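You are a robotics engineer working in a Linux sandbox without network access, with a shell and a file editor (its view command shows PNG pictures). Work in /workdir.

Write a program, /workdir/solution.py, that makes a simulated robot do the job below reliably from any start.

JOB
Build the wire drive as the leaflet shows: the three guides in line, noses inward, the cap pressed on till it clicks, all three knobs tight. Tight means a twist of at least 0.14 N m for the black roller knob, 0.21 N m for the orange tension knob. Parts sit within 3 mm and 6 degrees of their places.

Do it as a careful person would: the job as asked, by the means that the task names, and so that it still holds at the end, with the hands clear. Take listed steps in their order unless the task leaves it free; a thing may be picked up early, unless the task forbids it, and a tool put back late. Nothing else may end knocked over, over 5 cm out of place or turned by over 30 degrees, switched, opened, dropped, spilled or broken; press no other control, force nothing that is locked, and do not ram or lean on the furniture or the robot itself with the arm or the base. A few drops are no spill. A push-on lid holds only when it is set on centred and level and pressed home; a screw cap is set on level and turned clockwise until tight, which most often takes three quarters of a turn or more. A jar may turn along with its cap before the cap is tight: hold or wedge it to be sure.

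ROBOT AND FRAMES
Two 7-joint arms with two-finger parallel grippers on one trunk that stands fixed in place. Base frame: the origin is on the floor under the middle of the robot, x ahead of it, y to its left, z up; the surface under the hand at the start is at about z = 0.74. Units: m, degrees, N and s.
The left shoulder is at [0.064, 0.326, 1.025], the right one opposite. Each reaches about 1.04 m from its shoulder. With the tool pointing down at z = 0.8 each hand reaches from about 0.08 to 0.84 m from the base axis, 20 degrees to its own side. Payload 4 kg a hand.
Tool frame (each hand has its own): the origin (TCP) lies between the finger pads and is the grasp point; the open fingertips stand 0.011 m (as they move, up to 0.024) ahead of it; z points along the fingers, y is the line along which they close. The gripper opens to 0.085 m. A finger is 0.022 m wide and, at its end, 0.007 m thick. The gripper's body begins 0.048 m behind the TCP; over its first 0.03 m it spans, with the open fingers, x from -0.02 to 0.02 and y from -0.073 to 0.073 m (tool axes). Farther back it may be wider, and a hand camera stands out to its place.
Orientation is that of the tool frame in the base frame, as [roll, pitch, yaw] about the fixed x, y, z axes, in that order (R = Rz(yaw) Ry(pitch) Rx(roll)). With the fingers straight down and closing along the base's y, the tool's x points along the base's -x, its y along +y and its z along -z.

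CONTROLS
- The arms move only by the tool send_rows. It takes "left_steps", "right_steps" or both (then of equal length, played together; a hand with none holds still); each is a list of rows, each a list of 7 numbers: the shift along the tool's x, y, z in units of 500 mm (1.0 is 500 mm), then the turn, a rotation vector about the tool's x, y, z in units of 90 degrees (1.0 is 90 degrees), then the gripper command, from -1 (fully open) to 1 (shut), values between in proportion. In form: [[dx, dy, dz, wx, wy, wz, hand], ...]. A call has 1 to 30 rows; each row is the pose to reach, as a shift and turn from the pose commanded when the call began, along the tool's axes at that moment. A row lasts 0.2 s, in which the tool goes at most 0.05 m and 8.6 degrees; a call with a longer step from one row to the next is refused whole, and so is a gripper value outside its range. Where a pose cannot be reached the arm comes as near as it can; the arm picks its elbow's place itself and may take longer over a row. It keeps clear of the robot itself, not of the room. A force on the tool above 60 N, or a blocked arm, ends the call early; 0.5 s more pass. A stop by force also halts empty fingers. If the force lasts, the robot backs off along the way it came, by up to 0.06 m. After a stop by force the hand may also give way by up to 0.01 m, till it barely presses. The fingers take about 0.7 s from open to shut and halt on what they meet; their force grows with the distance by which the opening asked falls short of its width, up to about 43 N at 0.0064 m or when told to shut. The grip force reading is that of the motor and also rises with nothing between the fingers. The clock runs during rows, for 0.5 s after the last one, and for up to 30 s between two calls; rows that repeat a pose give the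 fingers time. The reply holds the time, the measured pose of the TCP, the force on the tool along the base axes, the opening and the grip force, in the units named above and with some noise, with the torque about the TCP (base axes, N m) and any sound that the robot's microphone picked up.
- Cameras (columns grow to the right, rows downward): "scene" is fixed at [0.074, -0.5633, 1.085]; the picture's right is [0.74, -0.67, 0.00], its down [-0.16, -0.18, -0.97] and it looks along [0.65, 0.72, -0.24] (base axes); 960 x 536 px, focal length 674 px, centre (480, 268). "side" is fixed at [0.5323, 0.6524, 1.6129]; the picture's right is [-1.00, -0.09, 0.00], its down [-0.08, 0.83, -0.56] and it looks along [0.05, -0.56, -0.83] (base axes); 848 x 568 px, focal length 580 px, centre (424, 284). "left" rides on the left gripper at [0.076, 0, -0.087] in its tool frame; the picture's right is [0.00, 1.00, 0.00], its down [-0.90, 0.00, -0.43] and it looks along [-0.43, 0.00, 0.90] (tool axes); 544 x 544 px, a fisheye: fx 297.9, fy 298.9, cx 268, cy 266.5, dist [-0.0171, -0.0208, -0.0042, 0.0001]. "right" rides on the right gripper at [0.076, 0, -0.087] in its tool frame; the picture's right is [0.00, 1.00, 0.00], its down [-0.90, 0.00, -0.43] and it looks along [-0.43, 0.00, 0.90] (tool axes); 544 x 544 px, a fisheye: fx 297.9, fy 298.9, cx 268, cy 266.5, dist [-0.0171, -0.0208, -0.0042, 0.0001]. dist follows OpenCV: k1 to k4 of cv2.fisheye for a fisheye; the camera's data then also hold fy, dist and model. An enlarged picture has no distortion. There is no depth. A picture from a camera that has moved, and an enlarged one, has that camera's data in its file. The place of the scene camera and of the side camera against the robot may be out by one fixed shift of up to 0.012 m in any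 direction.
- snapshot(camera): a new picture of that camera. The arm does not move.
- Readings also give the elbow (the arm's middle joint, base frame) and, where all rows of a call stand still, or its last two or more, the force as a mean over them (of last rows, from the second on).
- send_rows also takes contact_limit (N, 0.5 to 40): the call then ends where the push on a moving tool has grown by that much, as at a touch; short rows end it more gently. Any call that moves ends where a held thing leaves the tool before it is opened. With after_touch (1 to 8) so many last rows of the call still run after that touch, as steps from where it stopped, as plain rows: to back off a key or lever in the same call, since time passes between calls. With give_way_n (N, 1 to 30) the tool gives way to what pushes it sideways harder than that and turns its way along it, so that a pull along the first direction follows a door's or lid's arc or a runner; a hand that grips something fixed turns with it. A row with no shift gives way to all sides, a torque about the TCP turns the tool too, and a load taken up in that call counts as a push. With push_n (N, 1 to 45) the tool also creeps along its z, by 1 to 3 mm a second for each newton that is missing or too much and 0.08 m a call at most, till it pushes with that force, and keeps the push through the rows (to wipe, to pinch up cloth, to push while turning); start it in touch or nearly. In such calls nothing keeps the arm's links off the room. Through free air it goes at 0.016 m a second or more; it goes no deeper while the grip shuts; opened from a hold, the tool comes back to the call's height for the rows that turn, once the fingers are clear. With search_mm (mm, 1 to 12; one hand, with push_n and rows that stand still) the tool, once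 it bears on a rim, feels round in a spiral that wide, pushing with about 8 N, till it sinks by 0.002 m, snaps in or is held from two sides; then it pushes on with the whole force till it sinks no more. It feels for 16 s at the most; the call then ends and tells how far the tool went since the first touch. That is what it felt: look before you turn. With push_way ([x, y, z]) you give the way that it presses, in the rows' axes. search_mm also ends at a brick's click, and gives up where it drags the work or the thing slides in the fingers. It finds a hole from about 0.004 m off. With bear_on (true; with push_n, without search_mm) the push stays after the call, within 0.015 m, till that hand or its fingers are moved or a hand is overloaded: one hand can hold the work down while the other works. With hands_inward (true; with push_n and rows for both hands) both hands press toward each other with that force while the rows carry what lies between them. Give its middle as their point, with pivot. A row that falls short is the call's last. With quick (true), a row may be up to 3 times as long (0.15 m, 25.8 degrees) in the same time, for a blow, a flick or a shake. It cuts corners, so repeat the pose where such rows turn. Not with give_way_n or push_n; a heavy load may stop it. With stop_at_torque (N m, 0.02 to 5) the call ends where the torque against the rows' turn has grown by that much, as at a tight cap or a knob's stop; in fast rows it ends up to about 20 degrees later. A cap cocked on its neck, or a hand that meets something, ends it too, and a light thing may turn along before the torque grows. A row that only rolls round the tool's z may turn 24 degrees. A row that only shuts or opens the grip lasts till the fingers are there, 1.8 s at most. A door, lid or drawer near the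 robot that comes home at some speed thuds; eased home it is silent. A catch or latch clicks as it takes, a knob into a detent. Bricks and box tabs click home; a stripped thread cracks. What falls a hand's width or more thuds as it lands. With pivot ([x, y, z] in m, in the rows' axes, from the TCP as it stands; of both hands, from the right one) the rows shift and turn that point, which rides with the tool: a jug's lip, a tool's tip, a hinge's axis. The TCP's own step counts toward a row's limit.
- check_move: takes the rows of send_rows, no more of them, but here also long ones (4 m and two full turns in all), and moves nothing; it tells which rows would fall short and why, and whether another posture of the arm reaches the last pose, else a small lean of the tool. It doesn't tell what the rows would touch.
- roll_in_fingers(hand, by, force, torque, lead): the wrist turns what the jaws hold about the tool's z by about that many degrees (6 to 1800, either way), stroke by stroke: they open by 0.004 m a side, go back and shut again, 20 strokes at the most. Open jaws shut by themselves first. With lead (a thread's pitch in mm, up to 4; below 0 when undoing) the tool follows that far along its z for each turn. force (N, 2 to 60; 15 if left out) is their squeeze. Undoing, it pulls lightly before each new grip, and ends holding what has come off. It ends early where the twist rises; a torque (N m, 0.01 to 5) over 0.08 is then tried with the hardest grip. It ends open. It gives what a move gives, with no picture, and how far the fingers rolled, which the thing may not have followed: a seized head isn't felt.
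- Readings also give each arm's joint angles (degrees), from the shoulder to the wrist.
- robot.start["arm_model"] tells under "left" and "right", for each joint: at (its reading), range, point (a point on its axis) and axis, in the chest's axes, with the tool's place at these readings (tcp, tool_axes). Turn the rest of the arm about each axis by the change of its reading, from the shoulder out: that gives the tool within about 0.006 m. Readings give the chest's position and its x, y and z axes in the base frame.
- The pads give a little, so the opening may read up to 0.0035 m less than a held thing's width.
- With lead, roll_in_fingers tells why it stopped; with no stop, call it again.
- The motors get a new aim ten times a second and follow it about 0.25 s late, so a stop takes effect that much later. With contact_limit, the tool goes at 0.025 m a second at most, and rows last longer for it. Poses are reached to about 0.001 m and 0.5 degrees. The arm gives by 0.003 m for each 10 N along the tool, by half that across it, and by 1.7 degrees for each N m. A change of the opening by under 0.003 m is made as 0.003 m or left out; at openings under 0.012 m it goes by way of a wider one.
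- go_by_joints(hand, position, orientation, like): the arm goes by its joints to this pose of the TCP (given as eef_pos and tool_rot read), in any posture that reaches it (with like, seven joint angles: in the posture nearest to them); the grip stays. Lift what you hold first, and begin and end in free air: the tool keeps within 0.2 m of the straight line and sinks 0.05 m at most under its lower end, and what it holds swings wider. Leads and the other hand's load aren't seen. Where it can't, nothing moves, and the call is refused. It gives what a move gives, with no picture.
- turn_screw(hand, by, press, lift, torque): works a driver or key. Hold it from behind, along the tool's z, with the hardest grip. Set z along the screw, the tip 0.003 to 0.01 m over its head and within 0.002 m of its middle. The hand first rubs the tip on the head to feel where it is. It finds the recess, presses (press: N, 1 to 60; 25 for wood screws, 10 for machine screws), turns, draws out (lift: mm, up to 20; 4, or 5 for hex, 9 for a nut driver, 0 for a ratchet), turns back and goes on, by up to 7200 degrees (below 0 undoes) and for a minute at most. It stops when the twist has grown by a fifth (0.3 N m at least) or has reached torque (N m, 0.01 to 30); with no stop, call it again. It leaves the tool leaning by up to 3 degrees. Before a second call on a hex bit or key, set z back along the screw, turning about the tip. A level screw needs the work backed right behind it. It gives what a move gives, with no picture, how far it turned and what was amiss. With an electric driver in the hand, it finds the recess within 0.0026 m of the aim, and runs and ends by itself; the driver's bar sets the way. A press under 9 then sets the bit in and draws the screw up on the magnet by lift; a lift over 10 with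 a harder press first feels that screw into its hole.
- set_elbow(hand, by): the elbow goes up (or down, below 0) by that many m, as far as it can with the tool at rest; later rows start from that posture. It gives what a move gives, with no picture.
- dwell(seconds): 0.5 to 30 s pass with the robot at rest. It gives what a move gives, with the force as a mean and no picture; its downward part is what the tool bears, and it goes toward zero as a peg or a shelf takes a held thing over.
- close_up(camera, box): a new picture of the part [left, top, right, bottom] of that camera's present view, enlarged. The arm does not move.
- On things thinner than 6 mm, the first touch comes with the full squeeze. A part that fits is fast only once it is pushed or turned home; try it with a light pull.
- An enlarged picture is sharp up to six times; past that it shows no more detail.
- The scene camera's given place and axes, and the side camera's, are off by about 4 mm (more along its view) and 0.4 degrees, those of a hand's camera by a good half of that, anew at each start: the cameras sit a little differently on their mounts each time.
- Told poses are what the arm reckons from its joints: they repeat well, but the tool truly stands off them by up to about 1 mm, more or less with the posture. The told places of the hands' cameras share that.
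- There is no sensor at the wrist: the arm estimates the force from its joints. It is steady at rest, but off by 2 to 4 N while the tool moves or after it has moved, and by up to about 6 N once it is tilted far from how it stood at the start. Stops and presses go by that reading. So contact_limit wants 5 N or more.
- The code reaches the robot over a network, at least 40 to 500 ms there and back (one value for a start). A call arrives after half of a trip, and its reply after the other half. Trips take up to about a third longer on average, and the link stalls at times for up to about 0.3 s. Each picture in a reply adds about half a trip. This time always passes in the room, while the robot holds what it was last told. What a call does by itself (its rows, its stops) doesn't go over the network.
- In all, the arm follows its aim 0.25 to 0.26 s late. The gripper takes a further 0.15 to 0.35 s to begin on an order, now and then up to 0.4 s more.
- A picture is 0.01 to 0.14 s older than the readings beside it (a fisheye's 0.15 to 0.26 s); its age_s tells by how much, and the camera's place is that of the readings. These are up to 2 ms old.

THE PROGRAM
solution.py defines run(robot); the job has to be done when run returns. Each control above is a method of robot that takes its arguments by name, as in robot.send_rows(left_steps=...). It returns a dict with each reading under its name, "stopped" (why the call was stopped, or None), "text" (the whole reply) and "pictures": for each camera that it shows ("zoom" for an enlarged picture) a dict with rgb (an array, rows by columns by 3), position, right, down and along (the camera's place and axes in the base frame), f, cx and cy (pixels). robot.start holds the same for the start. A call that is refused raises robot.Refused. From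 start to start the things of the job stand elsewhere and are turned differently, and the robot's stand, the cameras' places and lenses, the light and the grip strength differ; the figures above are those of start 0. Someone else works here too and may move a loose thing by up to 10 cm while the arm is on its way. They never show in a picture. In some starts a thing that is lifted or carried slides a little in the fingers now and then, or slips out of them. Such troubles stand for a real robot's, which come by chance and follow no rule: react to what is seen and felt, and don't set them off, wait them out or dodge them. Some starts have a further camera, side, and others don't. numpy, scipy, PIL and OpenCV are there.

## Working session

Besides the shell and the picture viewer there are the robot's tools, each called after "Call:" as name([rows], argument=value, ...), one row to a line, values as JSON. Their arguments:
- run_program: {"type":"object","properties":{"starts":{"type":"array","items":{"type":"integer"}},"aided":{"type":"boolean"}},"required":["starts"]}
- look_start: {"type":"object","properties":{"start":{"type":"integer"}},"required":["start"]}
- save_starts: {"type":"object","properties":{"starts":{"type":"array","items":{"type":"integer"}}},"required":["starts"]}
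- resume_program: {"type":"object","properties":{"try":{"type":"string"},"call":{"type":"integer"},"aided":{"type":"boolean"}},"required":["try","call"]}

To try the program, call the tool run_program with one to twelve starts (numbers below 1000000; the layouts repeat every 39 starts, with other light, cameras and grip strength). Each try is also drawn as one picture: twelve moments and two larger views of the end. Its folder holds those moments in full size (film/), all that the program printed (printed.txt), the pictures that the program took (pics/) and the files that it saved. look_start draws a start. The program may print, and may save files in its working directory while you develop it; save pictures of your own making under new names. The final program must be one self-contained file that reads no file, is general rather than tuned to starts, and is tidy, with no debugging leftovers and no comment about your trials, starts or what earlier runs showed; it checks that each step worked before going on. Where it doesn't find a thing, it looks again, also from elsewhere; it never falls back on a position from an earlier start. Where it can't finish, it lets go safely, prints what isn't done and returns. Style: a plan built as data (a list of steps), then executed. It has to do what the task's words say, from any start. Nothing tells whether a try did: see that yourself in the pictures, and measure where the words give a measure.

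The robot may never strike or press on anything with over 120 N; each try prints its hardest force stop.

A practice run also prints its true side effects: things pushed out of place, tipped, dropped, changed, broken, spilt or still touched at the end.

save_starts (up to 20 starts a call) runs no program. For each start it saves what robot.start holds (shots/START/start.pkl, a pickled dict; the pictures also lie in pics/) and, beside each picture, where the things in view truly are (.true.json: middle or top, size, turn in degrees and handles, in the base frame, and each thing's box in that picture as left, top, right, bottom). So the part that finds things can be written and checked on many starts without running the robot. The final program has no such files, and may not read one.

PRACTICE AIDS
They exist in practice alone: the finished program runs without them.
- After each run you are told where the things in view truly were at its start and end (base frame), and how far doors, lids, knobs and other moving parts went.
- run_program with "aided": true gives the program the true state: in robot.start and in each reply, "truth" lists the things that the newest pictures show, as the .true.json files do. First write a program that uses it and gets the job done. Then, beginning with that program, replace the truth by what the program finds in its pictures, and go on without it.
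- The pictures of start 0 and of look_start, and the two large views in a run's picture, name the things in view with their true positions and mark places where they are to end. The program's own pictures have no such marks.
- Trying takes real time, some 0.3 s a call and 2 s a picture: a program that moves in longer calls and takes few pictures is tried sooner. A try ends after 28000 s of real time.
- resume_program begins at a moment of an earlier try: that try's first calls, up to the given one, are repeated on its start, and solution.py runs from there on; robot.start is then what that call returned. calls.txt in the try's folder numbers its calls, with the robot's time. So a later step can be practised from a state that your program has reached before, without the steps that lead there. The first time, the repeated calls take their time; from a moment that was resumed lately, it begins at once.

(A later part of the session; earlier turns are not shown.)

```bash
cd /workdir && wc -l src/*.py dev/*.py && cat build.sh && cat src/a_head.py src/b_shape.py src/c_parts.py
```

```text
    83 src/a_head.py
   115 src/b_shape.py
    98 src/c_parts.py
   168 src/d_view.py
   210 src/e_arm.py
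    95 src/f_bench.py
    39 src/g_plan.py
   503 src/h_job.py
    13 dev/aid.py
    25 dev/c1.py
   101 dev/dbg.py
    64 dev/g1.py
    64 dev/g1b.py
    52 dev/g2.py
    54 dev/geo.py
    14 dev/lib.py
    37 dev/t1.py
    10 dev/t1r.py
    36 dev/t2.py
    62 dev/t3.py
    24 dev/t4.py
     8 dev/tile.py
    11 dev/x1.py
    31 dev/x2.py
    35 dev/x3.py
    19 dev/x4.py
    28 dev/x5.py
    19 dev/x6.py
    67 dev/xlib.py
  2085 total
#!/bin/bash
cd /workdir; cat src/*.py "$@" > solution.py; python3 -m py_compile solution.py
"""Builds the wire drive of the leaflet with two arms and their hand cameras.

Lengths are in mm and angles in degrees. A pose is a 4 x 4 matrix in the robot's base frame, unless its
name says otherwise. Things are found by fitting the edges of their models to enlarged pictures.
"""
from collections import namedtuple
from functools import lru_cache
from itertools import product

import cv2
import numpy as np
from scipy.optimize import least_squares
from scipy.spatial.transform import Rotation

# ---------------------------------------------------------------- poses


def shift(x=0.0, y=0.0, z=0.0):
    T = np.eye(4)
    T[:3, 3] = x, y, z
    return T


def turn(x=0.0, y=0.0, z=0.0):
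    T = np.eye(4)
    T[:3, :3] = Rotation.from_rotvec([x, y, z], degrees=True).as_matrix()
    return T


def inv(T):
    return np.linalg.inv(T)


def apply(T, points):
    return np.asarray(points, float) @ T[:3, :3].T + T[:3, 3]


def nudged(T, d):
    """T shifted by d[:3] and turned about its own origin by d[3:], both along the base axes."""
    N = turn(*d[3:]) @ T
    N[:3, 3] = T[:3, 3] + d[:3]
    return N


def rotvec(T):
    return Rotation.from_matrix(T[:3, :3]).as_rotvec(degrees=True)


def gap(A, B):
    """The nudge that takes A to B."""
    return np.r_[B[:3, 3] - A[:3, 3], rotvec(B @ inv(A))]


def norm(v):
    return np.linalg.norm(v, axis=-1)


def unit(v):
    return v / (norm(v)[..., None] + 1e-12)


def wrap(angle, period=360.0):
    return (angle + period / 2) % period - period / 2


def heading(T):
    return np.degrees(np.arctan2(T[1, 0], T[0, 0]))


def lean(T):
    return np.degrees(np.arccos(np.clip(T[2, 2], -1, 1)))


def about(point, angle):
    """The turn about the upright line through the point."""
    return shift(*point) @ turn(z=angle) @ shift(*-np.array(point))


def around(T, radius, low, high):
    """The corners of a box in the frame T."""
    return apply(T, list(product((-radius, radius), (-radius, radius), (low, high))))


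# ---------------------------------------------------------------- models


class Shape:
    """A thing's edges (point and tangent) and its solids (upright cylinders and boxes), in its own frame."""

    def __init__(self, spacing=1.2):
        self.spacing = spacing
        self.curves, self.cones, self.cylinders, self.boxes = [], [], [], []

    def _line(self, a, b):
        a, b = np.array(a, float), np.array(b, float)
        n = max(1, int(norm(b - a) / self.spacing))
        along = (np.arange(n)[:, None] + 1.0) / (n + 1)
        return np.c_[a + (b - a) * along, np.tile(unit(b - a), (n, 1))]

    def _circle(self, r, z, x=0.0, y=0.0, lobes=0, depth=0.0):
        n = max(16, int(2 * np.pi * r / self.spacing))
        n = lobes * max(4, n // lobes) if lobes else n
        a = np.arange(n) * 2 * np.pi / n
        r, dr = r - depth * (1 - np.cos(lobes * a)) / 2, -depth * lobes * np.sin(lobes * a) / 2
        c, s = np.cos(a), np.sin(a)
        return np.c_[x + r * c, y + r * s, np.full(n, z), unit(np.c_[dr * c - r * s, dr * s + r * c, np.zeros(n)])]

    def ring(self, r, z, x=0.0, y=0.0):
        self.curves.append(self._circle(r, z, x, y))
        return self

    def outline(self, corners, z):
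        for a, b in zip(corners, corners[1:] + corners[:1]):
            self.curves.append(self._line((*a, z), (*b, z)))
        return self

    def rectangle(self, x0, x1, y0, y1, z):
        return self.outline([(x0, y0), (x1, y0), (x1, y1), (x0, y1)], z)

    def lathe(self, profile, x=0.0, y=0.0):
        """A turned part; the profile lists (radius, height) from the bottom up."""
        for r, z in profile:
            self.ring(r, z, x, y)
        for (r0, z0), (r1, z1) in zip(profile, profile[1:]):
            if z1 > z0:
                self.cylinders.append((x, y, min(r0, r1), z0, z1))
            if z1 > z0 + 2:
                self.cones.append(((x, y, z0), (x, y, z1), r0, r1))
        return self

    def star(self, r, z0, z1, lobes, depth):
        """A gear or a lobed grip."""
        self.curves.append(self._circle(r, z1, lobes=lobes, depth=depth))
        self.cylinders.append((0, 0, r - depth / 2, z0, z1))
        return self

    def block(self, x0, x1, y0, y1, z0, z1):
        self.rectangle(x0, x1, y0, y1, z0).rectangle(x0, x1, y0, y1, z1)
        self.curves += [self._line((x, y, z0), (x, y, z1)) for x, y in product((x0, x1), (y0, y1))]
        return self.solid(x0, x1, y0, y1, z0, z1)

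    def solid(self, *bounds):
        self.boxes.append(bounds)
        return self

    def rod(self, profile, z):
        """A round bar along x at height z; the profile lists (radius, x)."""
        for (r0, x0), (r1, x1) in zip(profile, profile[1:]):
            self.cones.append(((x0, 0, z), (x1, 0, z), r0, r1))
            r = 0.7 * min(r0, r1)
            self.solid(min(x0, x1), max(x0, x1), -r, r, z - r, z + r)
        end = self._circle(profile[-1][0], 0)
        self.curves.append(end[:, [2, 0, 1, 5, 3, 4]] + [profile[-1][1], 0, z, 0, 0, 0])
        return self

    @property
    def middle(self):
        return np.vstack(self.curves)[:, :3].mean(0)

    def edges(self, eye):
        found = list(self.curves)
        for a, b, ra, rb in self.cones:
            a, b = np.array(a, float), np.array(b, float)
            axis = unit(b - a)
            to_eye = eye - a - axis * ((eye - a) @ axis)
            s = min(ra / (norm(to_eye) + 1e-9), 1.0)
            for side in (-1, 1):
                out = side * np.sqrt(1 - s * s) * np.cross(axis, unit(to_eye)) + s * unit(to_eye)
                found.append(self._line(a + ra * out, b + rb * out))
        return np.vstack(found)

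    def hides(self, points, eye, skin=0.15):
        """Which points lie behind this thing's solids, seen from the eye."""
        d = eye - points
        d[abs(d) < 1e-9] = 1e-9
        hidden = np.zeros(len(points), bool)
        for x, y, r, z0, z1 in self.cylinders:
            q = points[:, :2] - (x, y)
            a, b = (d[:, :2] ** 2).sum(1), (q * d[:, :2]).sum(1)
            root = np.sqrt(np.maximum(b * b - a * ((q ** 2).sum(1) - (r - skin) ** 2), 0))
            t0, t1 = np.sort([(z0 + skin - points[:, 2]) / d[:, 2], (z1 - skin - points[:, 2]) / d[:, 2]], axis=0)
            hidden |= np.maximum(np.maximum((-b - root) / a, t0), 0) < np.minimum(np.minimum((root - b) / a, t1), 1)
        for box in self.boxes:
            t0, t1 = np.sort([(np.add(box[0::2], skin) - points) / d, (np.add(box[1::2], -skin) - points) / d], axis=0)
            hidden |= np.maximum(t0.max(1), 0) < np.minimum(t1.min(1), 1)
        return hidden

    def distance(self, points):
        """How far each point is from the solids (below 0 inside)."""
        best = np.full(len(points), np.inf)
        outs = [np.c_[norm(points[:, :2] - (x, y)) - r, np.maximum(z0 - points[:, 2], points[:, 2] - z1)]
                for x, y, r, z0, z1 in self.cylinders]
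        outs += [np.maximum(box[0::2] - points, points - box[1::2]) for box in self.boxes]
        for out in outs:
            best = np.minimum(best, norm(np.maximum(out, 0)) + np.minimum(out.max(1), 0))
        return best


# ---------------------------------------------------------------- the kit

TABLE = 740.0
PLATE = 78.0  # the top of the base's plate over the table


def base_shape():
    """The origin is on the plate's top in the middle of the wire's line; x runs with the wire."""
    base = Shape(1.6).rectangle(-94.1, 94.1, -64.1, 68.8, -1.3).rectangle(-70.1, -20.05, -62.2, -50.1, 0)
    base.solid(-95, 95, -65, 70, -PLATE, -3).solid(-92, 92, -62, 67, -3, 0)
    base.lathe([(3, 0), (3, 12.4), (2, 13.9)]).lathe([(5, 0), (5, 18), (3.8, 19.9)], 0, -36)
    base.lathe([(8, 0), (8, 22.5), (3.9, 22.5), (3.9, 36.8), (3, 38.5)], 0, 52)
    for side in (-1, 1):
        base.ring(5.55, 0.15, side * 80, -52.2).ring(5.55, 0.15, side * 80, 56.9)
        base.lathe([(5, 0), (5, 20.6), (3.8, 22.5), (3, 22.5), (3, 28), (2, 29.5)], side * 30, -20)
        base.lathe([(4, 0), (4, 29.7), (2.8, 31.5)], side * 30, 20)
        x = side * 72
        base.rectangle(x - 10.3, x + 10.3, -12.2, 12.2, 8.4).rectangle(x - 7.4, x + 7.4, -9.45, 9.45, 8.4)
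        base.solid(x - 10.3, x + 10.3, -12.2, 12.2, 0, 8.4)
    return base


def end_guide_shape():
    return Shape().block(-6.75, 6.75, -8.8, 8.8, 0.3, 31.9).rod([(4, 7), (4, 17), (1.8, 26)], 16)


def bridge_shape():
    corners = [(-42, -11), (42, -11), (42, 11), (12, 11), (12, 44), (-12, 44), (-12, 11), (-42, 11)]
    bridge = Shape().outline(corners, 0).outline(corners, 8).solid(-42, 42, -11, 11, 0, 8).solid(-12, 12, 0, 44, 0, 8)
    return bridge.ring(4.6, 8, -30, 0).ring(4.6, 8, 30, 0).ring(4.6, 8, 0, 32).block(-16.6, 16.6, -5.2, 5.2, 8, 19.7)


# A grip: the heading of the line of closing in the part's frame, the width there, the height of the fingertips.
Grip = namedtuple("Grip", "heading width tips")
# A kind of part. Its colour is the log of red and of blue over green. It looks the same after a turn of
# 360 / folds degrees (0: after any turn).
Kind = namedtuple("Kind", "name colour shape radius height folds grips")

BASE = base_shape()
CENTRE_GUIDE = Kind(
    "white centre guide", (0.1, -0.2),
    Shape().lathe([(7, 0), (7, 29.3)]).rod([(2, 7), (2, 10.4)], 16.3).rod([(2, -7), (2, -10.4)], 16.3),
    8, 30, 2, [Grip(90, 14, 13), Grip(60, 14, 13), Grip(120, 14, 13), Grip(0, 14, 20.5)])
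PINION = Kind(
    "brass pinion", (0.3, -0.9), Shape().ring(5.3, 10).star(14.3, 0, 10, 28, 1.8), 14, 10, 28, [Grip(0, 27, 2.5)])
CAP = Kind(
    "yellow shaft cap", (0.25, -1.2), Shape().lathe([(9, 0), (9, 14.8)]), 9, 16, 0, [Grip(0, 18, 4)])
DRIVE_GEAR = Kind(
    "black drive gear", (0.05, -0.05),
    Shape().ring(5.3, 22).lathe([(11, 10), (11, 21), (10, 22)]).star(20.6, 0, 10, 40, 1.6),
    20, 22, 40, [Grip(0, 22, 12.5)])
FEED_ROLLER = Kind(
    "grooved feed roller", (0.1, -0.15), Shape().ring(11.3, 11.4).ring(12, 12).lathe([(19, 0.5), (19, 11.4), (18.4, 12)]),
    19, 12, 0, [Grip(0, 38, 2.5)])
ROLLER_KNOB = Kind(
    "black roller knob", (0.05, -0.05), Shape().ring(3.3, 23).lathe([(13.5, 0), (13.5, 2.2)]).star(13.1, 8, 23, 8, 2.3),
    13.5, 23, 8, [Grip(22.5, 25.5, 12)])
PRESSURE_ROLLER = Kind(
    "geared pressure roller", (0.1, -0.15),
    Shape().ring(4.3, 21.4).ring(5, 22).lathe([(19, 10), (19, 21.4), (18.4, 22)]).star(20.7, 0, 10, 40, 1.5),
    20, 22, 40, [Grip(0, 38, 12.5)])
INLET_GUIDE = Kind("blue inlet guide", (-0.4, 0.4), end_guide_shape(), 13, 32, 1, [Grip(90, 18, 14), Grip(0, 14, 22.5)])
OUTLET_GUIDE = Kind("brass outlet guide", (0.25, -0.85), end_guide_shape(), 13, 32, 1, INLET_GUIDE.grips)
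BRIDGE = Kind("red pressure bridge", (0.8, -0.2), bridge_shape(), 44, 20, 1, [Grip(90, 10.5, 10.5), Grip(0, 33, 10.5)])
TENSION_KNOB = Kind(
    "orange tension knob", (0.8, -0.6), Shape().ring(4.3, 34).lathe([(8.5, 0), (8.5, 12)]).star(14.6, 12, 34, 10, 2.3),
    14.5, 34, 10, [Grip(18, 28.5, 18)])

# A step: the part, how it is fixed, its seat on the base, the height over the seat at which it meets its
# post or socket, and for a knob the thread's pitch and the twist (N m) at which it is tight.
Step = namedtuple("Step", "kind action seat entry pitch tight", defaults=(0, 0))

PLAN = [
    Step(PINION, "set", shift(0, -36, 0), 20),
    Step(CENTRE_GUIDE, "set", shift(0, 0, 0), 14),
    Step(CAP, "press", shift(0, -36, 10), 10),
    Step(DRIVE_GEAR, "set", shift(-30, -20, 0), 29.5),
    Step(DRIVE_GEAR, "set", shift(30, -20, 0), 29.5),
    Step(FEED_ROLLER, "set", shift(-30, -20, 10), 19.5),
    Step(FEED_ROLLER, "set", shift(30, -20, 10), 19.5),
    Step(ROLLER_KNOB, "screw", shift(-30, -20, 22.5), 7, 1.0, 0.14),
    Step(ROLLER_KNOB, "screw", shift(30, -20, 22.5), 7, 1.0, 0.14),
    Step(PRESSURE_ROLLER, "set", shift(-30, 20, 0), 31.5),
    Step(PRESSURE_ROLLER, "set", shift(30, 20, 0), 31.5),
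    Step(INLET_GUIDE, "set", shift(-72, 0, 0), 8.5),
    Step(OUTLET_GUIDE, "set", shift(72, 0, 0) @ turn(z=180), 8.5),
    Step(BRIDGE, "set", shift(0, 20, 22.5), 16),
    Step(TENSION_KNOB, "screw", shift(0, 52, 30.5), 8, 1.25, 0.21),
]
KINDS = list({step.kind.name: step.kind for step in PLAN}.values())


def likenesses(kind):
    """The turns about its axis that leave a part looking the same."""
    folds = kind.folds or 36
    return [turn(z=360 * k / folds) for k in range(folds)]
```

```bash
cd /workdir && cat src/d_view.py src/e_arm.py
```

```text
# ---------------------------------------------------------------- pictures


def to_pixels(picture, d):
    """Where points, given in the camera's frame, lie in a fisheye or an enlarged picture."""
    if picture.get("model") != "fisheye":
        return d[..., :2] / np.maximum(d[..., 2:], 1) * picture["f"] + (picture["cx"], picture["cy"])
    angle = np.arctan2(norm(d[..., :2]), d[..., 2])
    bent = angle * (1 + sum(k * angle ** (2 * i + 2) for i, k in enumerate(picture["dist"])))
    return unit(d[..., :2]) * bent[..., None] * (picture["f"], picture["fy"]) + (picture["cx"], picture["cy"])


def doubled(normals):
    return np.c_[normals[:, 0] ** 2 - normals[:, 1] ** 2, 2 * normals[:, 0] * normals[:, 1]]


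class View:
    """A hand camera's picture with the poses of the camera (x right, y down, z along the view) and the hand."""

    def __init__(self, picture, tool, mount, opening):
        self.picture, self.tool, self.camera = picture, tool, tool @ mount
        self.hand = hand_shape(opening), tool
        self.size = np.array(picture["rgb"].shape[1::-1])
        self.log = cv2.GaussianBlur(np.log(picture["rgb"].astype(np.float32) + 8), (0, 0), 1.0)
        self.fields = {}

    @property
    def eye(self):
        return self.camera[:3, 3]

    def project(self, points, camera=None):
        return to_pixels(self.picture, apply(inv(self.camera if camera is None else camera), points))

    def scale(self, point):
        """Pixels to the mm at that point."""
        return self.picture["f"] / max(apply(inv(self.camera), point)[2], 1)

    def shows(self, pixels, margin=4):
        return ((pixels > margin) & (pixels < self.size - 1 - margin)).all(-1)

    def sample(self, image, pixels):
        """The image's values at a two-dimensional array of pixels."""
        return cv2.remap(image, np.asarray(pixels, np.float32), None, cv2.INTER_LINEAR)

    def field(self, blur):
        """Edge directions as (cos, sin) of twice their angle, with a length of up to 1 for a clear edge."""
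        blur = max(1.0, round(blur * 2) / 2)
        if blur not in self.fields:
            soft = cv2.GaussianBlur(self.log, (0, 0), 0.5 * blur)
            gx, gy = (cv2.Sobel(soft, cv2.CV_32F, *d) / 8 for d in ((1, 0), (0, 1)))
            xx, yy, xy = (cv2.GaussianBlur((a * b).sum(2), (0, 0), 0.6 * blur)
                          for a, b in ((gx, gx), (gy, gy), (gx, gy)))
            floor = 4 * np.median(xx + yy) + (0.06 / (1.5 + blur)) ** 2
            self.fields[blur] = np.dstack([xx - yy, 2 * xy]) / (xx + yy + floor)[..., None]
        return self.fields[blur]

    def edges(self, shape, T, others):
        """The model's edge points that this picture should show, their pixels, and their normals there."""
        edges = shape.edges(apply(inv(T), self.eye))
        points = apply(T, edges[:, :3])
        pixels = self.project(points)
        seen = self.shows(pixels)
        for other, U in [(shape, T), self.hand, *others]:
            seen[seen] = ~other.hides(apply(inv(U), points[seen]), apply(inv(U), self.eye))
        edges, pixels = edges[seen], pixels[seen]
        along = unit(self.project(apply(T, edges[:, :3] + 0.1 * edges[:, 3:])) - pixels)
        return edges[:, :3], pixels, along[:, ::-1] * (1, -1)

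    def agreement(self, shape, T, others):
        """How well the picture shows the model's edges, the inner ones too (up to 1), and how many there are."""
        _, pixels, normals = self.edges(shape, T, others)
        if len(pixels) < 24:
            return 0.0, 0
        values = (self.sample(self.field(0.25 * self.scale(T[:3, 3])), pixels[None])[0] * doubled(normals)).sum(1)
        inner = values[np.argsort(norm(pixels - pixels.mean(0)))[:len(values) // 6]]
        return min(values.mean(), inner.mean() + 0.3), len(values)

    def snap(self, pixels, normals, reach):
        """How far along its normal the picture's edge lies from each pixel, and a weight for it."""
        steps = np.arange(-np.ceil(2 * reach) - 2, np.ceil(2 * reach) + 3) / 2
        line = pixels[:, None] + steps[:, None] * normals[:, None]
        aside = (normals[:, ::-1] * (1.3, -1.3))[:, None]
        profile = sum(self.sample(self.log, line + k * aside) for k in (-1, 0, 1)) / 3
        slope = norm(profile[:, 2:] - profile[:, :-2])
        before, here, after = slope[:, :-2], slope[:, 1:-1], slope[:, 2:]
        steps = steps[2:-2]
        merit = ((here > before) & (here >= after)) * np.sqrt(here) * np.exp(-0.5 * (steps / (0.6 * reach)) ** 2)
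        best = np.arange(len(pixels)), merit.argmax(1)
        fine = (before - after)[best] / np.minimum((before + after - 2 * here)[best], -1e-9) / 4
        weight = np.clip((here[best] - 0.012) / 0.05, 0, 1) * (merit[best] > 0)
        return steps[best[1]] + np.clip(fine, -0.25, 0.25), weight


def match(view, shape, poses, others, spread, step, axes=((1, 0, 0), (0, 1, 0))):
    """Tries the poses, each shifted over a grid along two axes; gives the one that suits the edges best."""
    line = np.arange(-np.ceil(spread / step), np.ceil(spread / step) + 1) * step
    grid = np.array(list(product(line, line))) @ np.array(axes, float)
    best = -1.0, poses[0]
    for T in poses:
        points, pixels, normals = view.edges(shape, T, others)
        if len(points) < 12:
            continue
        every = slice(None, None, 1 + len(points) // 400)
        pixels, normals, middle = pixels[every], normals[every], apply(T, points.mean(0))
        field = view.field(0.7 * step * view.scale(middle))
        moved = np.float32(pixels) + np.float32(view.project(middle + grid) - view.project(middle))[:, None]
        scores = view.sample(field, moved).reshape(len(grid), -1) @ np.float32(doubled(normals)).ravel() / len(pixels)
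        if scores.max() > best[0]:
            best = scores.max(), shift(*grid[scores.argmax()]) @ T
    return best[1]


def adjust(sights, model, start, sigma, reaches):
    """Least squares on edges. A sight is (view, shape, others); model(x, i) gives the poses of camera and
    thing in sight i. The parameters x are held to their start by sigma."""
    x, sigma = np.array(start, float), np.array(sigma, float)
    for reach in reaches:
        rows, errors, weights = [], [], []
        for i, (view, shape, others) in enumerate(sights):
            view.camera, T = model(x, i)
            points, pixels, normals = view.edges(shape, T, others)
            if len(points) == 0:
                continue
            scale = view.scale(apply(T, points.mean(0)))
            offsets, weight = view.snap(pixels, normals, max(1.5, reach * scale))
            trials = [model(x + 0.01 * e, i) for e in np.eye(len(x))]
            rows.append(np.array([((view.project(apply(U, points), C) - pixels) * normals).sum(1)
                                  for C, U in trials]).T / (0.01 * scale))
            errors.append(offsets / scale)
            weights.append(weight)
        if not rows:
            break
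        J, e, w, dx = np.vstack(rows), np.concatenate(errors), np.concatenate(weights), np.zeros(len(x))
        for _ in range(6):
            W = w / (1 + ((e - J @ dx) / (0.4 * reach)) ** 2) / 0.5 ** 2
            dx = np.linalg.solve(J.T @ (J * W[:, None]) + np.diag(sigma ** -2), J.T @ (W * e) + (start - x) / sigma ** 2)
        x = x + dx
    return x


def refine(view, shape, T, sigma, others, reaches=(1.2, 0.8, 0.5, 0.4)):
    """The pose near T that fits the picture best; sigma tells how free each of its six parameters is."""
    x = adjust([(view, shape, others)], lambda x, i: (view.camera, nudged(T, x)), np.zeros(6), sigma, reaches)
    return nudged(T, x)


FLAT = (3, 3, 0.3, 0.01, 0.01, 3)  # how free a thing is that rests on a level surface
IN_FINGERS = (2, 2, 2, 2, 2, 3)


def locate(view, kind, guess, others, spread, swing):
    """Finds a resting part within the spread and the swing of a guess; gives its pose and its agreement."""
    step = 0.6 if kind.folds > 20 else 1.2
    swing = min(swing, 180 / kind.folds) if kind.folds else 0
    n = int(np.radians(swing) * kind.radius / step)
    middle = apply(guess, kind.shape.middle)
    poses = [about(middle, k * swing / (n + 0.5)) @ guess for k in range(-n, n + 1)]
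    T = refine(view, kind.shape, match(view, kind.shape, poses, others, spread, step), FLAT, others)
    return (T, *view.agreement(kind.shape, T, others))


def locate_base(view, guess, others, spread, swing):
    poses = [guess @ turn(z=a) for a in range(-swing, swing + 1)]
    T = match(view, BASE, poses, others, spread, 1.0 if swing else 0.5)
    T = refine(view, BASE, T, FLAT if swing else (2, 2, 0.4, 0.01, 0.01, 0.3), others, (1.8, 1.2, 0.7, 0.5))
    return T, view.agreement(BASE, T, others)[0]


# ---------------------------------------------------------------- the arms

DOWN = np.diag([-1.0, 1.0, -1.0, 1.0])  # fingers down, the camera on the robot's side
OPEN = 85.0


class Trouble(Exception):
    """Something did not go as it should; the step may be tried again."""


class Hopeless(Exception):
    """The job cannot be finished."""


def fingertip(opening):
    """How far the fingertips stand ahead of the TCP; they swing on links."""
    return np.sqrt(57.5 ** 2 - (opening / 2 - 5.7) ** 2) - 33.3


def hand_shape(opening):
    h, e = opening / 2, fingertip(opening)
    hand = Shape().solid(-17, 17, -45, 45, -100, -48)
    for x, y0, y1, z0, z1 in [(11, h, h + 7.5, e - 38, e), (7.5, h + 7.5, h + 13.6, e - 38, e - 4),
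                              (19.5, h + 4, h + 19, e - 58, e - 39), (13.5, h + 19, h + 32, e - 58, e - 40),
                              (19.5, 8, max(68, h + 33), -100, e - 58)]:
        hand.solid(-x, x, y0, y1, z0, z1).solid(-x, x, -y1, -y0, z0, z1)
    return hand


@lru_cache
def hand_points(opening):
    """Points on the hand's outside, with its wrist and camera."""
    bulky = [(-40, 40, -40, 40, -180, -95), (58, 100, -16, 16, -118, -78), (-58, -30, -16, 16, -120, -76)]
    points = []
    for box in hand_shape(opening).boxes + bulky:
        pitch = 3.8 if box[5] > 0 else 9 if box[5] > -50 else 14
        ticks = [np.linspace(a, b, 2 + int((b - a) / pitch)) for a, b in zip(box[0::2], box[1::2])]
        grid = np.array(list(product(*ticks)))
        on_faces = np.isclose(grid, box[0::2]) | np.isclose(grid, box[1::2])
        points.append(grid[(on_faces.sum(1) > 1) | np.isclose(grid[:, 2], box[5])])
    return np.vstack(points)


def hand_yaw(tool):
    return np.degrees(np.arctan2(-tool[0, 1], tool[1, 1]))


def camera_pose(picture):
    T = shift(*np.multiply(picture["position"], 1000))
    T[:3, :3] = Rotation.from_matrix(np.c_[picture["right"], picture["down"], picture["along"]]).as_matrix()
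    return T


class Arm:
    def __init__(self, robot, side):
        self.robot, self.side, self.reply, self.command = robot, side, robot.start, -1.0
        model = robot.start["arm_model"][side]
        joints = (np.array(model["point"]) + robot.start["chest position"]) * 1000
        self.shoulder = np.r_[joints[0, :2], joints[1, 2]]
        self.links = norm(joints[3] - joints[1]), norm(joints[5] - joints[3])
        self.hand_length = norm(self.tool[:3, 3] - joints[5])
        self.senses = np.sign(model["axis"][0][2]), -np.sign(np.dot(model["axis"][6], self.tool[:3, 2]))
        self.lens = robot.start["pictures"][side]
        self.mount = self.told_mount = inv(self.tool) @ camera_pose(self.lens)
        self.sounds = []

    def call(self, control, **arguments):
        """Runs one of the robot's controls; tells why it stopped early, if it did."""
        try:
            self.reply = getattr(self.robot, control)(**arguments)
        except self.robot.Refused as refusal:
            raise Trouble(f"{control} was refused: {refusal}") from refusal
        self.sounds.append(str(self.reply.get("heard", "")))
        return self.reply["stopped"]

    def read(self, name):
        return np.array(self.reply[f"{self.side}_{name}"])

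    @property
    def tool(self):
        T = shift(*self.read("eef_pos") * 1000)
        T[:3, :3] = Rotation.from_euler("xyz", self.read("tool_rot"), degrees=True).as_matrix()
        return T

    @property
    def opening(self):
        return float(self.read("gripper_width")) * 1000

    def to_wrist(self, tool):
        return tool[:3, 3] - self.hand_length * tool[:3, 2] - self.shoulder

    def spare_reach(self, tool):
        return sum(self.links) - norm(self.to_wrist(tool))

    def azimuth(self, tool):
        d = self.to_wrist(tool)
        return np.degrees(np.arctan2(d[1], d[0]))

    def wrist_roll(self, tool):
        """About the last joint's angle: 0 with the camera away from the shoulder, at its ends toward it."""
        return wrap(hand_yaw(tool) - self.azimuth(tool) + 180)

    def upright(self, point, roll):
        """The pose at that point with the fingers down and the wrist at that roll."""
        return shift(*point) @ turn(z=self.azimuth(shift(*point) @ DOWN) + roll - 180) @ DOWN

    def drawn_in(self, tool, spare=8.0):
        """The pose, if need be shifted level toward the shoulder till it is in reach."""
        d = self.to_wrist(tool)
        level = np.sqrt((sum(self.links) - spare) ** 2 - d[2] ** 2)
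        return shift(*d[:2] * min(0.0, level / norm(d[:2]) - 1)) @ tool

    def follow(self, poses, **options):
        """Runs through the poses, one to a row; tells why it stopped early, if it did."""
        for first in range(0, len(poses), 30):
            here, rows = inv(self.tool), []
            if first:
                here = inv(poses[first - 1])
            for T in poses[first:first + 30]:
                step = here @ T
                rows.append([*map(float, step[:3, 3] / 500), *map(float, rotvec(step) / 90), self.command])
            if self.call("send_rows", **{f"{self.side}_steps": rows}, **options):
                return self.reply["stopped"]
        return None

    def line(self, goal, pace=20.0, start=None):
        start = self.tool if start is None else start
        d = gap(start, goal)
        n = int(max(norm(d[:3]) / pace, norm(d[3:]) / 5)) + 1
        return [nudged(start, d * k / n) for k in range(1, n + 1)]

    def move(self, goal, pace=20.0, **options):
        return self.follow(self.line(goal, pace), **options)

    def glide(self, poses):
        """Follows a way on which nothing should stop the hand."""
        if self.follow(poses):
            raise Trouble(f"the {self.side} hand was {self.reply['stopped']}")

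    def settle(self, goal, within=0.25):
        """Moves to a near pose in free air, and corrects what the joints' play leaves."""
        for _ in range(4):
            self.glide(self.line(goal))
            error = gap(self.tool, goal)
            if norm(error[:2]) < within and abs(error[2]) < 0.7 and norm(error[3:]) < 0.4:
                return
        if norm(error[:3]) > 2 or norm(error[3:]) > 1.5:
            raise Trouble(f"the {self.side} hand does not get to its pose")

    def travel(self, goal, height):
        """Up till the TCP is at that height, across with the wrist rolling the way that it can, and down."""
        if abs(self.read("joint angles")[2]) > 45:
            self.call("set_elbow", hand=self.side, by=0.2)
        start = self.tool
        height = max(height, goal[2, 3])
        a, b = (self.drawn_in(shift(z=max(0.0, height - T[2, 3])) @ T) for T in (start, goal))
        swing = self.wrist_roll(b) + self.azimuth(b) - self.wrist_roll(a) - self.azimuth(a)
        rest = gap(a, nudged(b, [0, 0, 0, 0, 0, -swing]))
        n = int(max(norm(rest[:3]) / 35, (abs(swing) + norm(rest[3:])) / 7)) + 2
        shares = np.arange(1, n + 1) / n
        across = [nudged(nudged(a, rest * s), [0, 0, 0, 0, 0, swing * s]) for s in shares]
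        for poses in ([self.line(a, 25)] if a[2, 3] > start[2, 3] + 1 else []) + [across]:
            for first in range(0, len(poses), 22):
                lead = self.line(poses[first], 45)[:-1]
                self.glide(lead + [self.drawn_in(T, 4) for T in poses[first:first + 22]])
        if norm(gap(self.tool, b)[:3]) > 15:
            raise Trouble(f"the {self.side} hand fell short on its way")
        self.settle(goal, 1.5)

    def straighten(self):
        """Takes the posture with the elbow up, in which no joint but the last is near its end."""
        q, tool = self.read("joint angles"), self.tool
        if q[1] > -10 and abs(q[2]) < 50 and abs(q[4]) < 70:
            return
        tool = self.upright(tool[:3, 3], np.clip(self.wrist_roll(tool), -150, 150))
        d, (a, b) = self.to_wrist(tool), self.links
        elbow = np.arccos(np.clip((d @ d - a * a - b * b) / (2 * a * b), -1, 1))
        rise = np.arctan2(norm(d[:2]), d[2]) - np.arctan2(b * np.sin(elbow), a + b * np.cos(elbow))
        rise, elbow = np.degrees([rise, elbow])
        like = [self.senses[0] * self.azimuth(tool), rise, 0, elbow, 0, 180 - rise - elbow,
                self.senses[1] * self.wrist_roll(tool)]
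        self.call("go_by_joints", hand=self.side, position=(tool[:3, 3] / 1000).tolist(), like=[*map(float, like)],
                  orientation=Rotation.from_matrix(tool[:3, :3]).as_euler("xyz", degrees=True).tolist())

    def fingers(self, opening, wait=True):
        """Opens to that width, now or with the next move; 0 grips with the full force."""
        self.command = float(np.clip(1 - 2 * opening / OPEN, -1, 1))
        if wait:
            self.follow([self.tool] * 3)

    def view(self, picture):
        tool = camera_pose(picture) @ inv(self.told_mount)
        tool[:3, 3] = self.tool[:3, 3]
        return View(picture, tool, self.mount, max(self.opening, 0))

    def snapshot(self):
        return self.view(self.robot.snapshot(camera=self.side)["pictures"][self.side])

    def look(self, points):
        """An enlarged picture that takes in the points."""
        pixels = to_pixels(self.lens, apply(inv(self.tool @ self.mount), points))
        size = self.lens["rgb"].shape[0]
        half = np.clip(np.ptp(pixels, axis=0).max() / 2, size / 12, 0.33 * size)
        middle = (pixels.min(0) + pixels.max(0)) / 2 - size / 2
        middle *= min(1.0, (0.58 * size - 1.25 * half) / (norm(middle) + 1e-9))
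        middle = np.clip(middle + size / 2, half + 2, size - half - 2)
        box = [int(v) for v in (*(middle - half), *(middle + half))]
        return self.view(self.robot.close_up(camera=self.side, box=box)["pictures"]["zoom"])
```

```bash
cd /workdir && cat src/f_bench.py src/g_plan.py dev/dbg.py
```

```text
# ---------------------------------------------------------------- the bench from above

CELL = 2.0
GRID = np.stack(np.meshgrid(np.arange(150, 1150, CELL), np.arange(-700, 900, CELL), indexing="ij"), -1)
LABEL = shift(-45, -56)  # the middle of the base's yellow label, which is 50 long

Blob = namedtuple("Blob", "point area colour")


def disc(diameter):
    n = int(diameter / CELL) | 1
    return cv2.getStructuringElement(cv2.MORPH_ELLIPSE, (n, n))


def patches(mask):
    count, labels = cv2.connectedComponents(np.uint8(mask))
    return (labels == i for i in range(1, count))


class Overview:
    """A fisheye picture laid out on the grid: which cells it shows, and how far they differ from the bare table."""

    def __init__(self, view):
        self.view, self.level = view, TABLE + 10
        self.colour, self.seen = self.laid_out(self.level)
        red = self.colour[..., 0]
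        usual = np.median(self.colour[self.seen & (red <= np.percentile(red[self.seen], 40))], axis=0)
        self.contrast = norm(self.colour - usual) - 0.03
        for _ in range(2):
            bare = np.float32(self.bare)
            sums = cv2.GaussianBlur(self.colour * bare[..., None], (0, 0), 12) + 0.02 * usual
            self.contrast = norm(self.colour - sums / (cv2.GaussianBlur(bare, (0, 0), 12)[..., None] + 0.02))

    @property
    def bare(self):
        return self.seen & (self.contrast < 0.1)

    def laid_out(self, z):
        view, points = self.view, np.dstack([GRID, np.full(GRID.shape[:2], z)])
        seen = norm(GRID - view.eye[:2]) < view.eye[2] - z
        seen[seen] = unit(points[seen] - view.eye) @ view.camera[:3, 2] > 0.68
        seen[seen] = ~view.hand[0].hides(apply(inv(view.tool), points[seen]), apply(inv(view.tool), view.eye), -2)
        pixels = np.zeros(GRID.shape)
        pixels[seen] = view.project(points[seen])
        log = np.log(view.sample(cv2.GaussianBlur(np.float32(view.picture["rgb"]), (0, 0), 0.9), pixels) + 2)
        return log[..., [0, 2]] - log[..., [1]], seen

    def base_guesses(self):
        """The poses in which the base may stand, going by what looks like its label."""
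        colour, seen = self.laid_out(TABLE + PLATE)
        yellow = np.uint8(seen & (colour[..., 1] < -0.65) & (colour[..., 0] < 0.5))
        for patch in patches(cv2.morphologyEx(yellow, cv2.MORPH_CLOSE, disc(6))):
            middle, sides, angle = cv2.minAreaRect(np.float32(GRID[patch]))
            if 40 < max(sides) < 58 and 5 < min(sides) < 20:
                for way in (0, 180):
                    yield shift(*middle, TABLE + PLATE) @ turn(z=angle + way + 90 * np.argmax(sides)) @ inv(LABEL)

    def blobs(self, base):
        """The small things that stand out from the table, the clearest first."""
        seen = self.seen.copy()
        if base is not None:
            points = np.c_[GRID[seen], np.full(seen.sum(), self.level)]
            seen[seen] = ~BASE.hides(apply(inv(base), points), apply(inv(base), self.view.eye), -5)
        for least in (0.17, 0.1):
            marked = np.uint8(~seen | (self.contrast > least))
            small = marked & ~cv2.morphologyEx(marked, cv2.MORPH_OPEN, disc(70)) & seen
            for patch in patches(cv2.morphologyEx(small, cv2.MORPH_OPEN, disc(6))):
                if patch.sum() * CELL ** 2 > 120:
                    yield Blob(np.r_[GRID[patch].mean(0), self.level], patch.sum() * CELL ** 2,
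                               np.median(self.colour[patch], axis=0))

    def empty_at(self, point, radius):
        return self.bare[norm(GRID - point[:2]) < radius].mean() > 0.93


class Bench:
    """Where the table has been seen bare; all else may be in the hands' way."""

    def __init__(self):
        self.bare = np.zeros(GRID.shape[:2], bool)
        self.room = np.zeros(GRID.shape[:2], np.float32)

    def note(self, overview, base):
        self.bare |= overview.bare
        free = self.bare if base is None else self.bare | (norm(GRID - base[:2, 3]) < 150)
        taken = cv2.morphologyEx(np.uint8(~free), cv2.MORPH_OPEN, disc(50))
        inside, outside = (cv2.distanceTransform(mask, cv2.DIST_L2, 5) for mask in (taken, 1 - taken))
        self.room = (outside - inside) * CELL

    def distance(self, points):
        """About how far the points are from the clutter, which is taken to narrow with height."""
        i, j = np.clip((points[:, :2] - GRID[0, 0]) / CELL, 0, np.array(self.room.shape) - 1).astype(int).T
        return self.room[i, j] + 0.25 * (points[:, 2] - TABLE)


# ---------------------------------------------------------------- choosing how to hold a part

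Hold = namedtuple("Hold", "grip tilt tool")  # tool: the tool's pose in the part's frame
Stance = namedtuple("Stance", "cost tool")
Route = namedtuple("Route", "cost arm hold take put", defaults=(None,) * 4)
TILTS = (0, -10, 10, -20, 20, -30, 30)


def holds(kind):
    for tilt, grip in product(TILTS, kind.grips):
        dip = abs(np.sin(np.radians(tilt)))
        aside = -np.sign(tilt) * min(4.0, 12 * dip)
        for flip in (0, 180) if kind.folds == 1 else (0,):
            yield Hold(grip, tilt, shift(z=grip.tips + (10 - abs(aside)) * dip) @ turn(z=grip.heading + 90 + flip)
                       @ DOWN @ turn(y=tilt) @ shift(x=aside, z=-fingertip(grip.width)))


def clearance(points, obstacles):
    return min([shape.distance(apply(inv(T), points)).min() for shape, T in obstacles], default=np.inf)


def best_stance(arm, tools, opening, rise, obstacles, bench, roomy, roll=0):
    """Of the tool poses the one that is best in reach, also that much higher up, clear of the obstacles by
    about roomy, and near that roll of the wrist."""
    points, best = hand_points(opening), Stance(np.inf, None)
    near = [(shape, T) for shape, T in obstacles if norm(T[:2, 3] - tools[0][:2, 3]) < 260]
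    for tool in tools:
        spare = min(arm.spare_reach(tool), arm.spare_reach(shift(z=rise) @ tool))
        wrist = arm.wrist_roll(tool)
        cost = max(0, 25 - spare) / 10 + max(0, abs(wrist) - 140) / 8 + abs(wrist - roll) / 200
        if spare > 5 and abs(wrist) < 165 and cost < best.cost:
            hand = apply(tool, points)
            room = clearance(hand, near)
            cost += 8 * max(0, 1 - room / roomy) ** 2 if room > 0.1 * roomy else np.inf
            cost += np.clip(10 - bench.distance(hand).min(), 0, 60) / 8
            best = min(best, Stance(cost, tool), key=lambda stance: stance.cost)
    return best




# ---- development hooks
import pickle, time, json, os, builtins
np.set_printoptions(precision=2, suppress=True, linewidth=200)
_N = [0]; _CALLS = [0]; _T = [0]; _TRUTH = [None]; _LINES = []; _JOB = [None]; _VIEWS = []
def log(*a):
    _LINES.append(f'[{_CALLS[0]} {_T[0]:.0f}s] ' + ' '.join(str(round(x, 2) if isinstance(x, float) else x) for x in a))
def print(*a):
    log('PRINT', *a); builtins.print(f'[{_CALLS[0]}]', *a, flush=True)
def _draw(v, items, tag):
    im = np.ascontiguousarray((255 * (v.picture['rgb'] / 255.) ** 0.7).astype(np.uint8))
    for shape, T, others in items:
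        for u in v.edges(shape, T, others)[1]:
            cv2.circle(im, tuple(np.round(u * 16).astype(int)), 12, (255, 0, 255), -1, cv2.LINE_AA, 4)
    name = f"v{_CALLS[0]:04d}_{tag}"
    cv2.imwrite(name + '.jpg', im[..., ::-1], [cv2.IMWRITE_JPEG_QUALITY, 80])
    return name
import sys
def _who(n=2):
    return sys._getframe(n).f_code.co_name
_locate = locate
_ID = []
def locate(view, kind, guess, others, spread, swing):
    r = _locate(view, kind, guess, others, spread, swing)
    who = _who()
    if who == 'identify':
        _ID.append((view, kind, r, others))
    else:
        log(' ', who, kind.name, float(r[1]), r[2], gap(guess, r[0]), _draw(view, [(kind.shape, r[0], others)], who))
    return r
_locate_base = locate_base
def locate_base(view, guess, others, spread, swing):
    r = _locate_base(view, guess, others, spread, swing)
    log('  base', _who(), float(r[1]), gap(guess, r[0]), _draw(view, [(BASE, r[0], others)], 'base') if r[1] < 0.55 or not swing else '')
    return r
_refine = refine
def refine(view, shape, T, sigma, others, *a):
    r = _refine(view, shape, T, sigma, others, *a)
    if _who() == 'slid':
        job = _JOB[0]; was = view.tool @ job.load.first
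        log('  slid-fit', gap(job.load.first, inv(view.tool) @ r), float(view.agreement(shape, r, [])[0]), job.load.arm.opening, _draw(view, [(shape, r, others)], 'slid'), _true_in_hand(view))
    return r
def _true_in_hand(view):
    job = _JOB[0]
    for t in _TRUTH[0] or []:
        if t['name'] == job.load.kind.name and norm(np.array(t['centre']) * 1000 - view.tool[:3, 3]) < 45:
            return 'true', apply(inv(view.tool), np.array(t['centre']) * 1000), t['tilt']
    return ''
def _wrap(cls, name, after=None, before=None):
    f = getattr(cls, name)
    def g(self, *a, **k):
        if before: before(self, *a, **k)
        r = f(self, *a, **k)
        if after: after(self, r, *a, **k)
        return r
    g.__name__ = name
    setattr(cls, name, g)
def _ident(self, r, arm, blob):
    best = sorted(_ID, key=lambda x: -x[2][2] * (x[2][1] - 0.3))
    new = len(self.parts) > _N[0]
    log('  identify', blob.point[:2], blob.area, blob.colour, 'NEW ' + self.parts[-1].kind.name if new else 'none', [(x[1].name[-12:], round(float(x[2][1]), 2), x[2][2]) for x in best[:2]],
        _draw(best[0][0], [(best[0][1].shape, best[0][2][0], best[0][3])], 'id') if best and not new else '')
    _ID.clear()
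_wrap(Job, 'identify', _ident, lambda self, *a: _N.__setitem__(0, len(self.parts)))
_wrap(Job, 'scan', lambda self, r, *a: log('SCAN', a, len(self.parts), self.complete()))
_wrap(Job, 'calibrate', lambda self, r, arm: log('CAL', arm.side, gap(arm.told_mount, arm.mount)))
_wrap(Job, 'take', lambda self, r, p, rt: log('  gripped', rt.arm.opening, rt.arm.read('finger_force'), gap(rt.hold.tool, self.load.held), _true_in_hand(rt.arm)) if False else log('  gripped', rt.arm.opening, rt.arm.read('finger_force'), gap(rt.hold.tool, self.load.held), _true_in_hand(type('V', (), dict(tool=rt.arm.tool)))),
      lambda self, p, rt: log('TAKE', p.kind.name, p.pose[:2, 3], float(rt.cost), rt.arm.side, rt.hold.tilt, rt.hold.grip, 'rolls', float(rt.arm.wrist_roll(rt.take)), float(rt.arm.wrist_roll(rt.put))))
_wrap(Job, 'slid', lambda self, r: log('  slid', float(r)))
_wrap(Job, 'set_down', before=lambda self, t: log('SET DOWN', t[:3, 3]))
_wrap(Job, 'reach_for', lambda self, r, *a: log('REACH', a[0].action, r[0].arm.side, r[0].hold.tilt, float(r[0].cost)))
_wrap(Job, 'stroke', lambda self, r, *a: log('  stroke', r))
_wrap(Job, 'leeway', lambda self, r, *a: log('  leeway', r))
_wrap(Job, 'recover', before=lambda self: log('RECOVER', self.active.tool[:3, 3], self.active.opening))
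def _moved(self, r, goal, pace=20.0, **k):
    if k: log('  move', k, gap(goal, self.tool), self.read('contact_force'), (r or '')[:60])
_wrap(Arm, 'move', _moved)
def _called(self, r, control, **k):
    h = self.reply.get('heard')
    if h or control != 'send_rows' or 'search_mm' in k or (r and 'contact_limit' not in k):
        log('  call', control, 'heard', h, r, {a: b for a, b in self.reply.items() if a in ('fingers rolled', 'strokes')}, self.tool[:3, 3], self.read('joint angles'), self.reply['text'][-200:] if 'search_mm' in k else '')
_wrap(Arm, 'call', _called)
_wrap(Job, '__init__', lambda self, *a: _JOB.__setitem__(0, self))
class _Spy:
    def __init__(s, r): s.r = r; s.start = r.start; s.Refused = r.Refused
    def __getattr__(s, n):
        f = getattr(s.r, n)
        def g(**k):
            out = f(**k); _CALLS[0] += 1; _T[0] = out.get('time_s', _T[0])
            if 'truth' in out: _TRUTH[0] = out.pop('truth')
            return out
        return g
_run = run
def run(robot):
    t = time.time()
    try:
        _run(_Spy(robot))
    finally:
        builtins.print('real', round(time.time() - t), 'cpu', round(time.process_time()))
        open('log.txt', 'w').write('\n'.join(_LINES) + '\n')
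```

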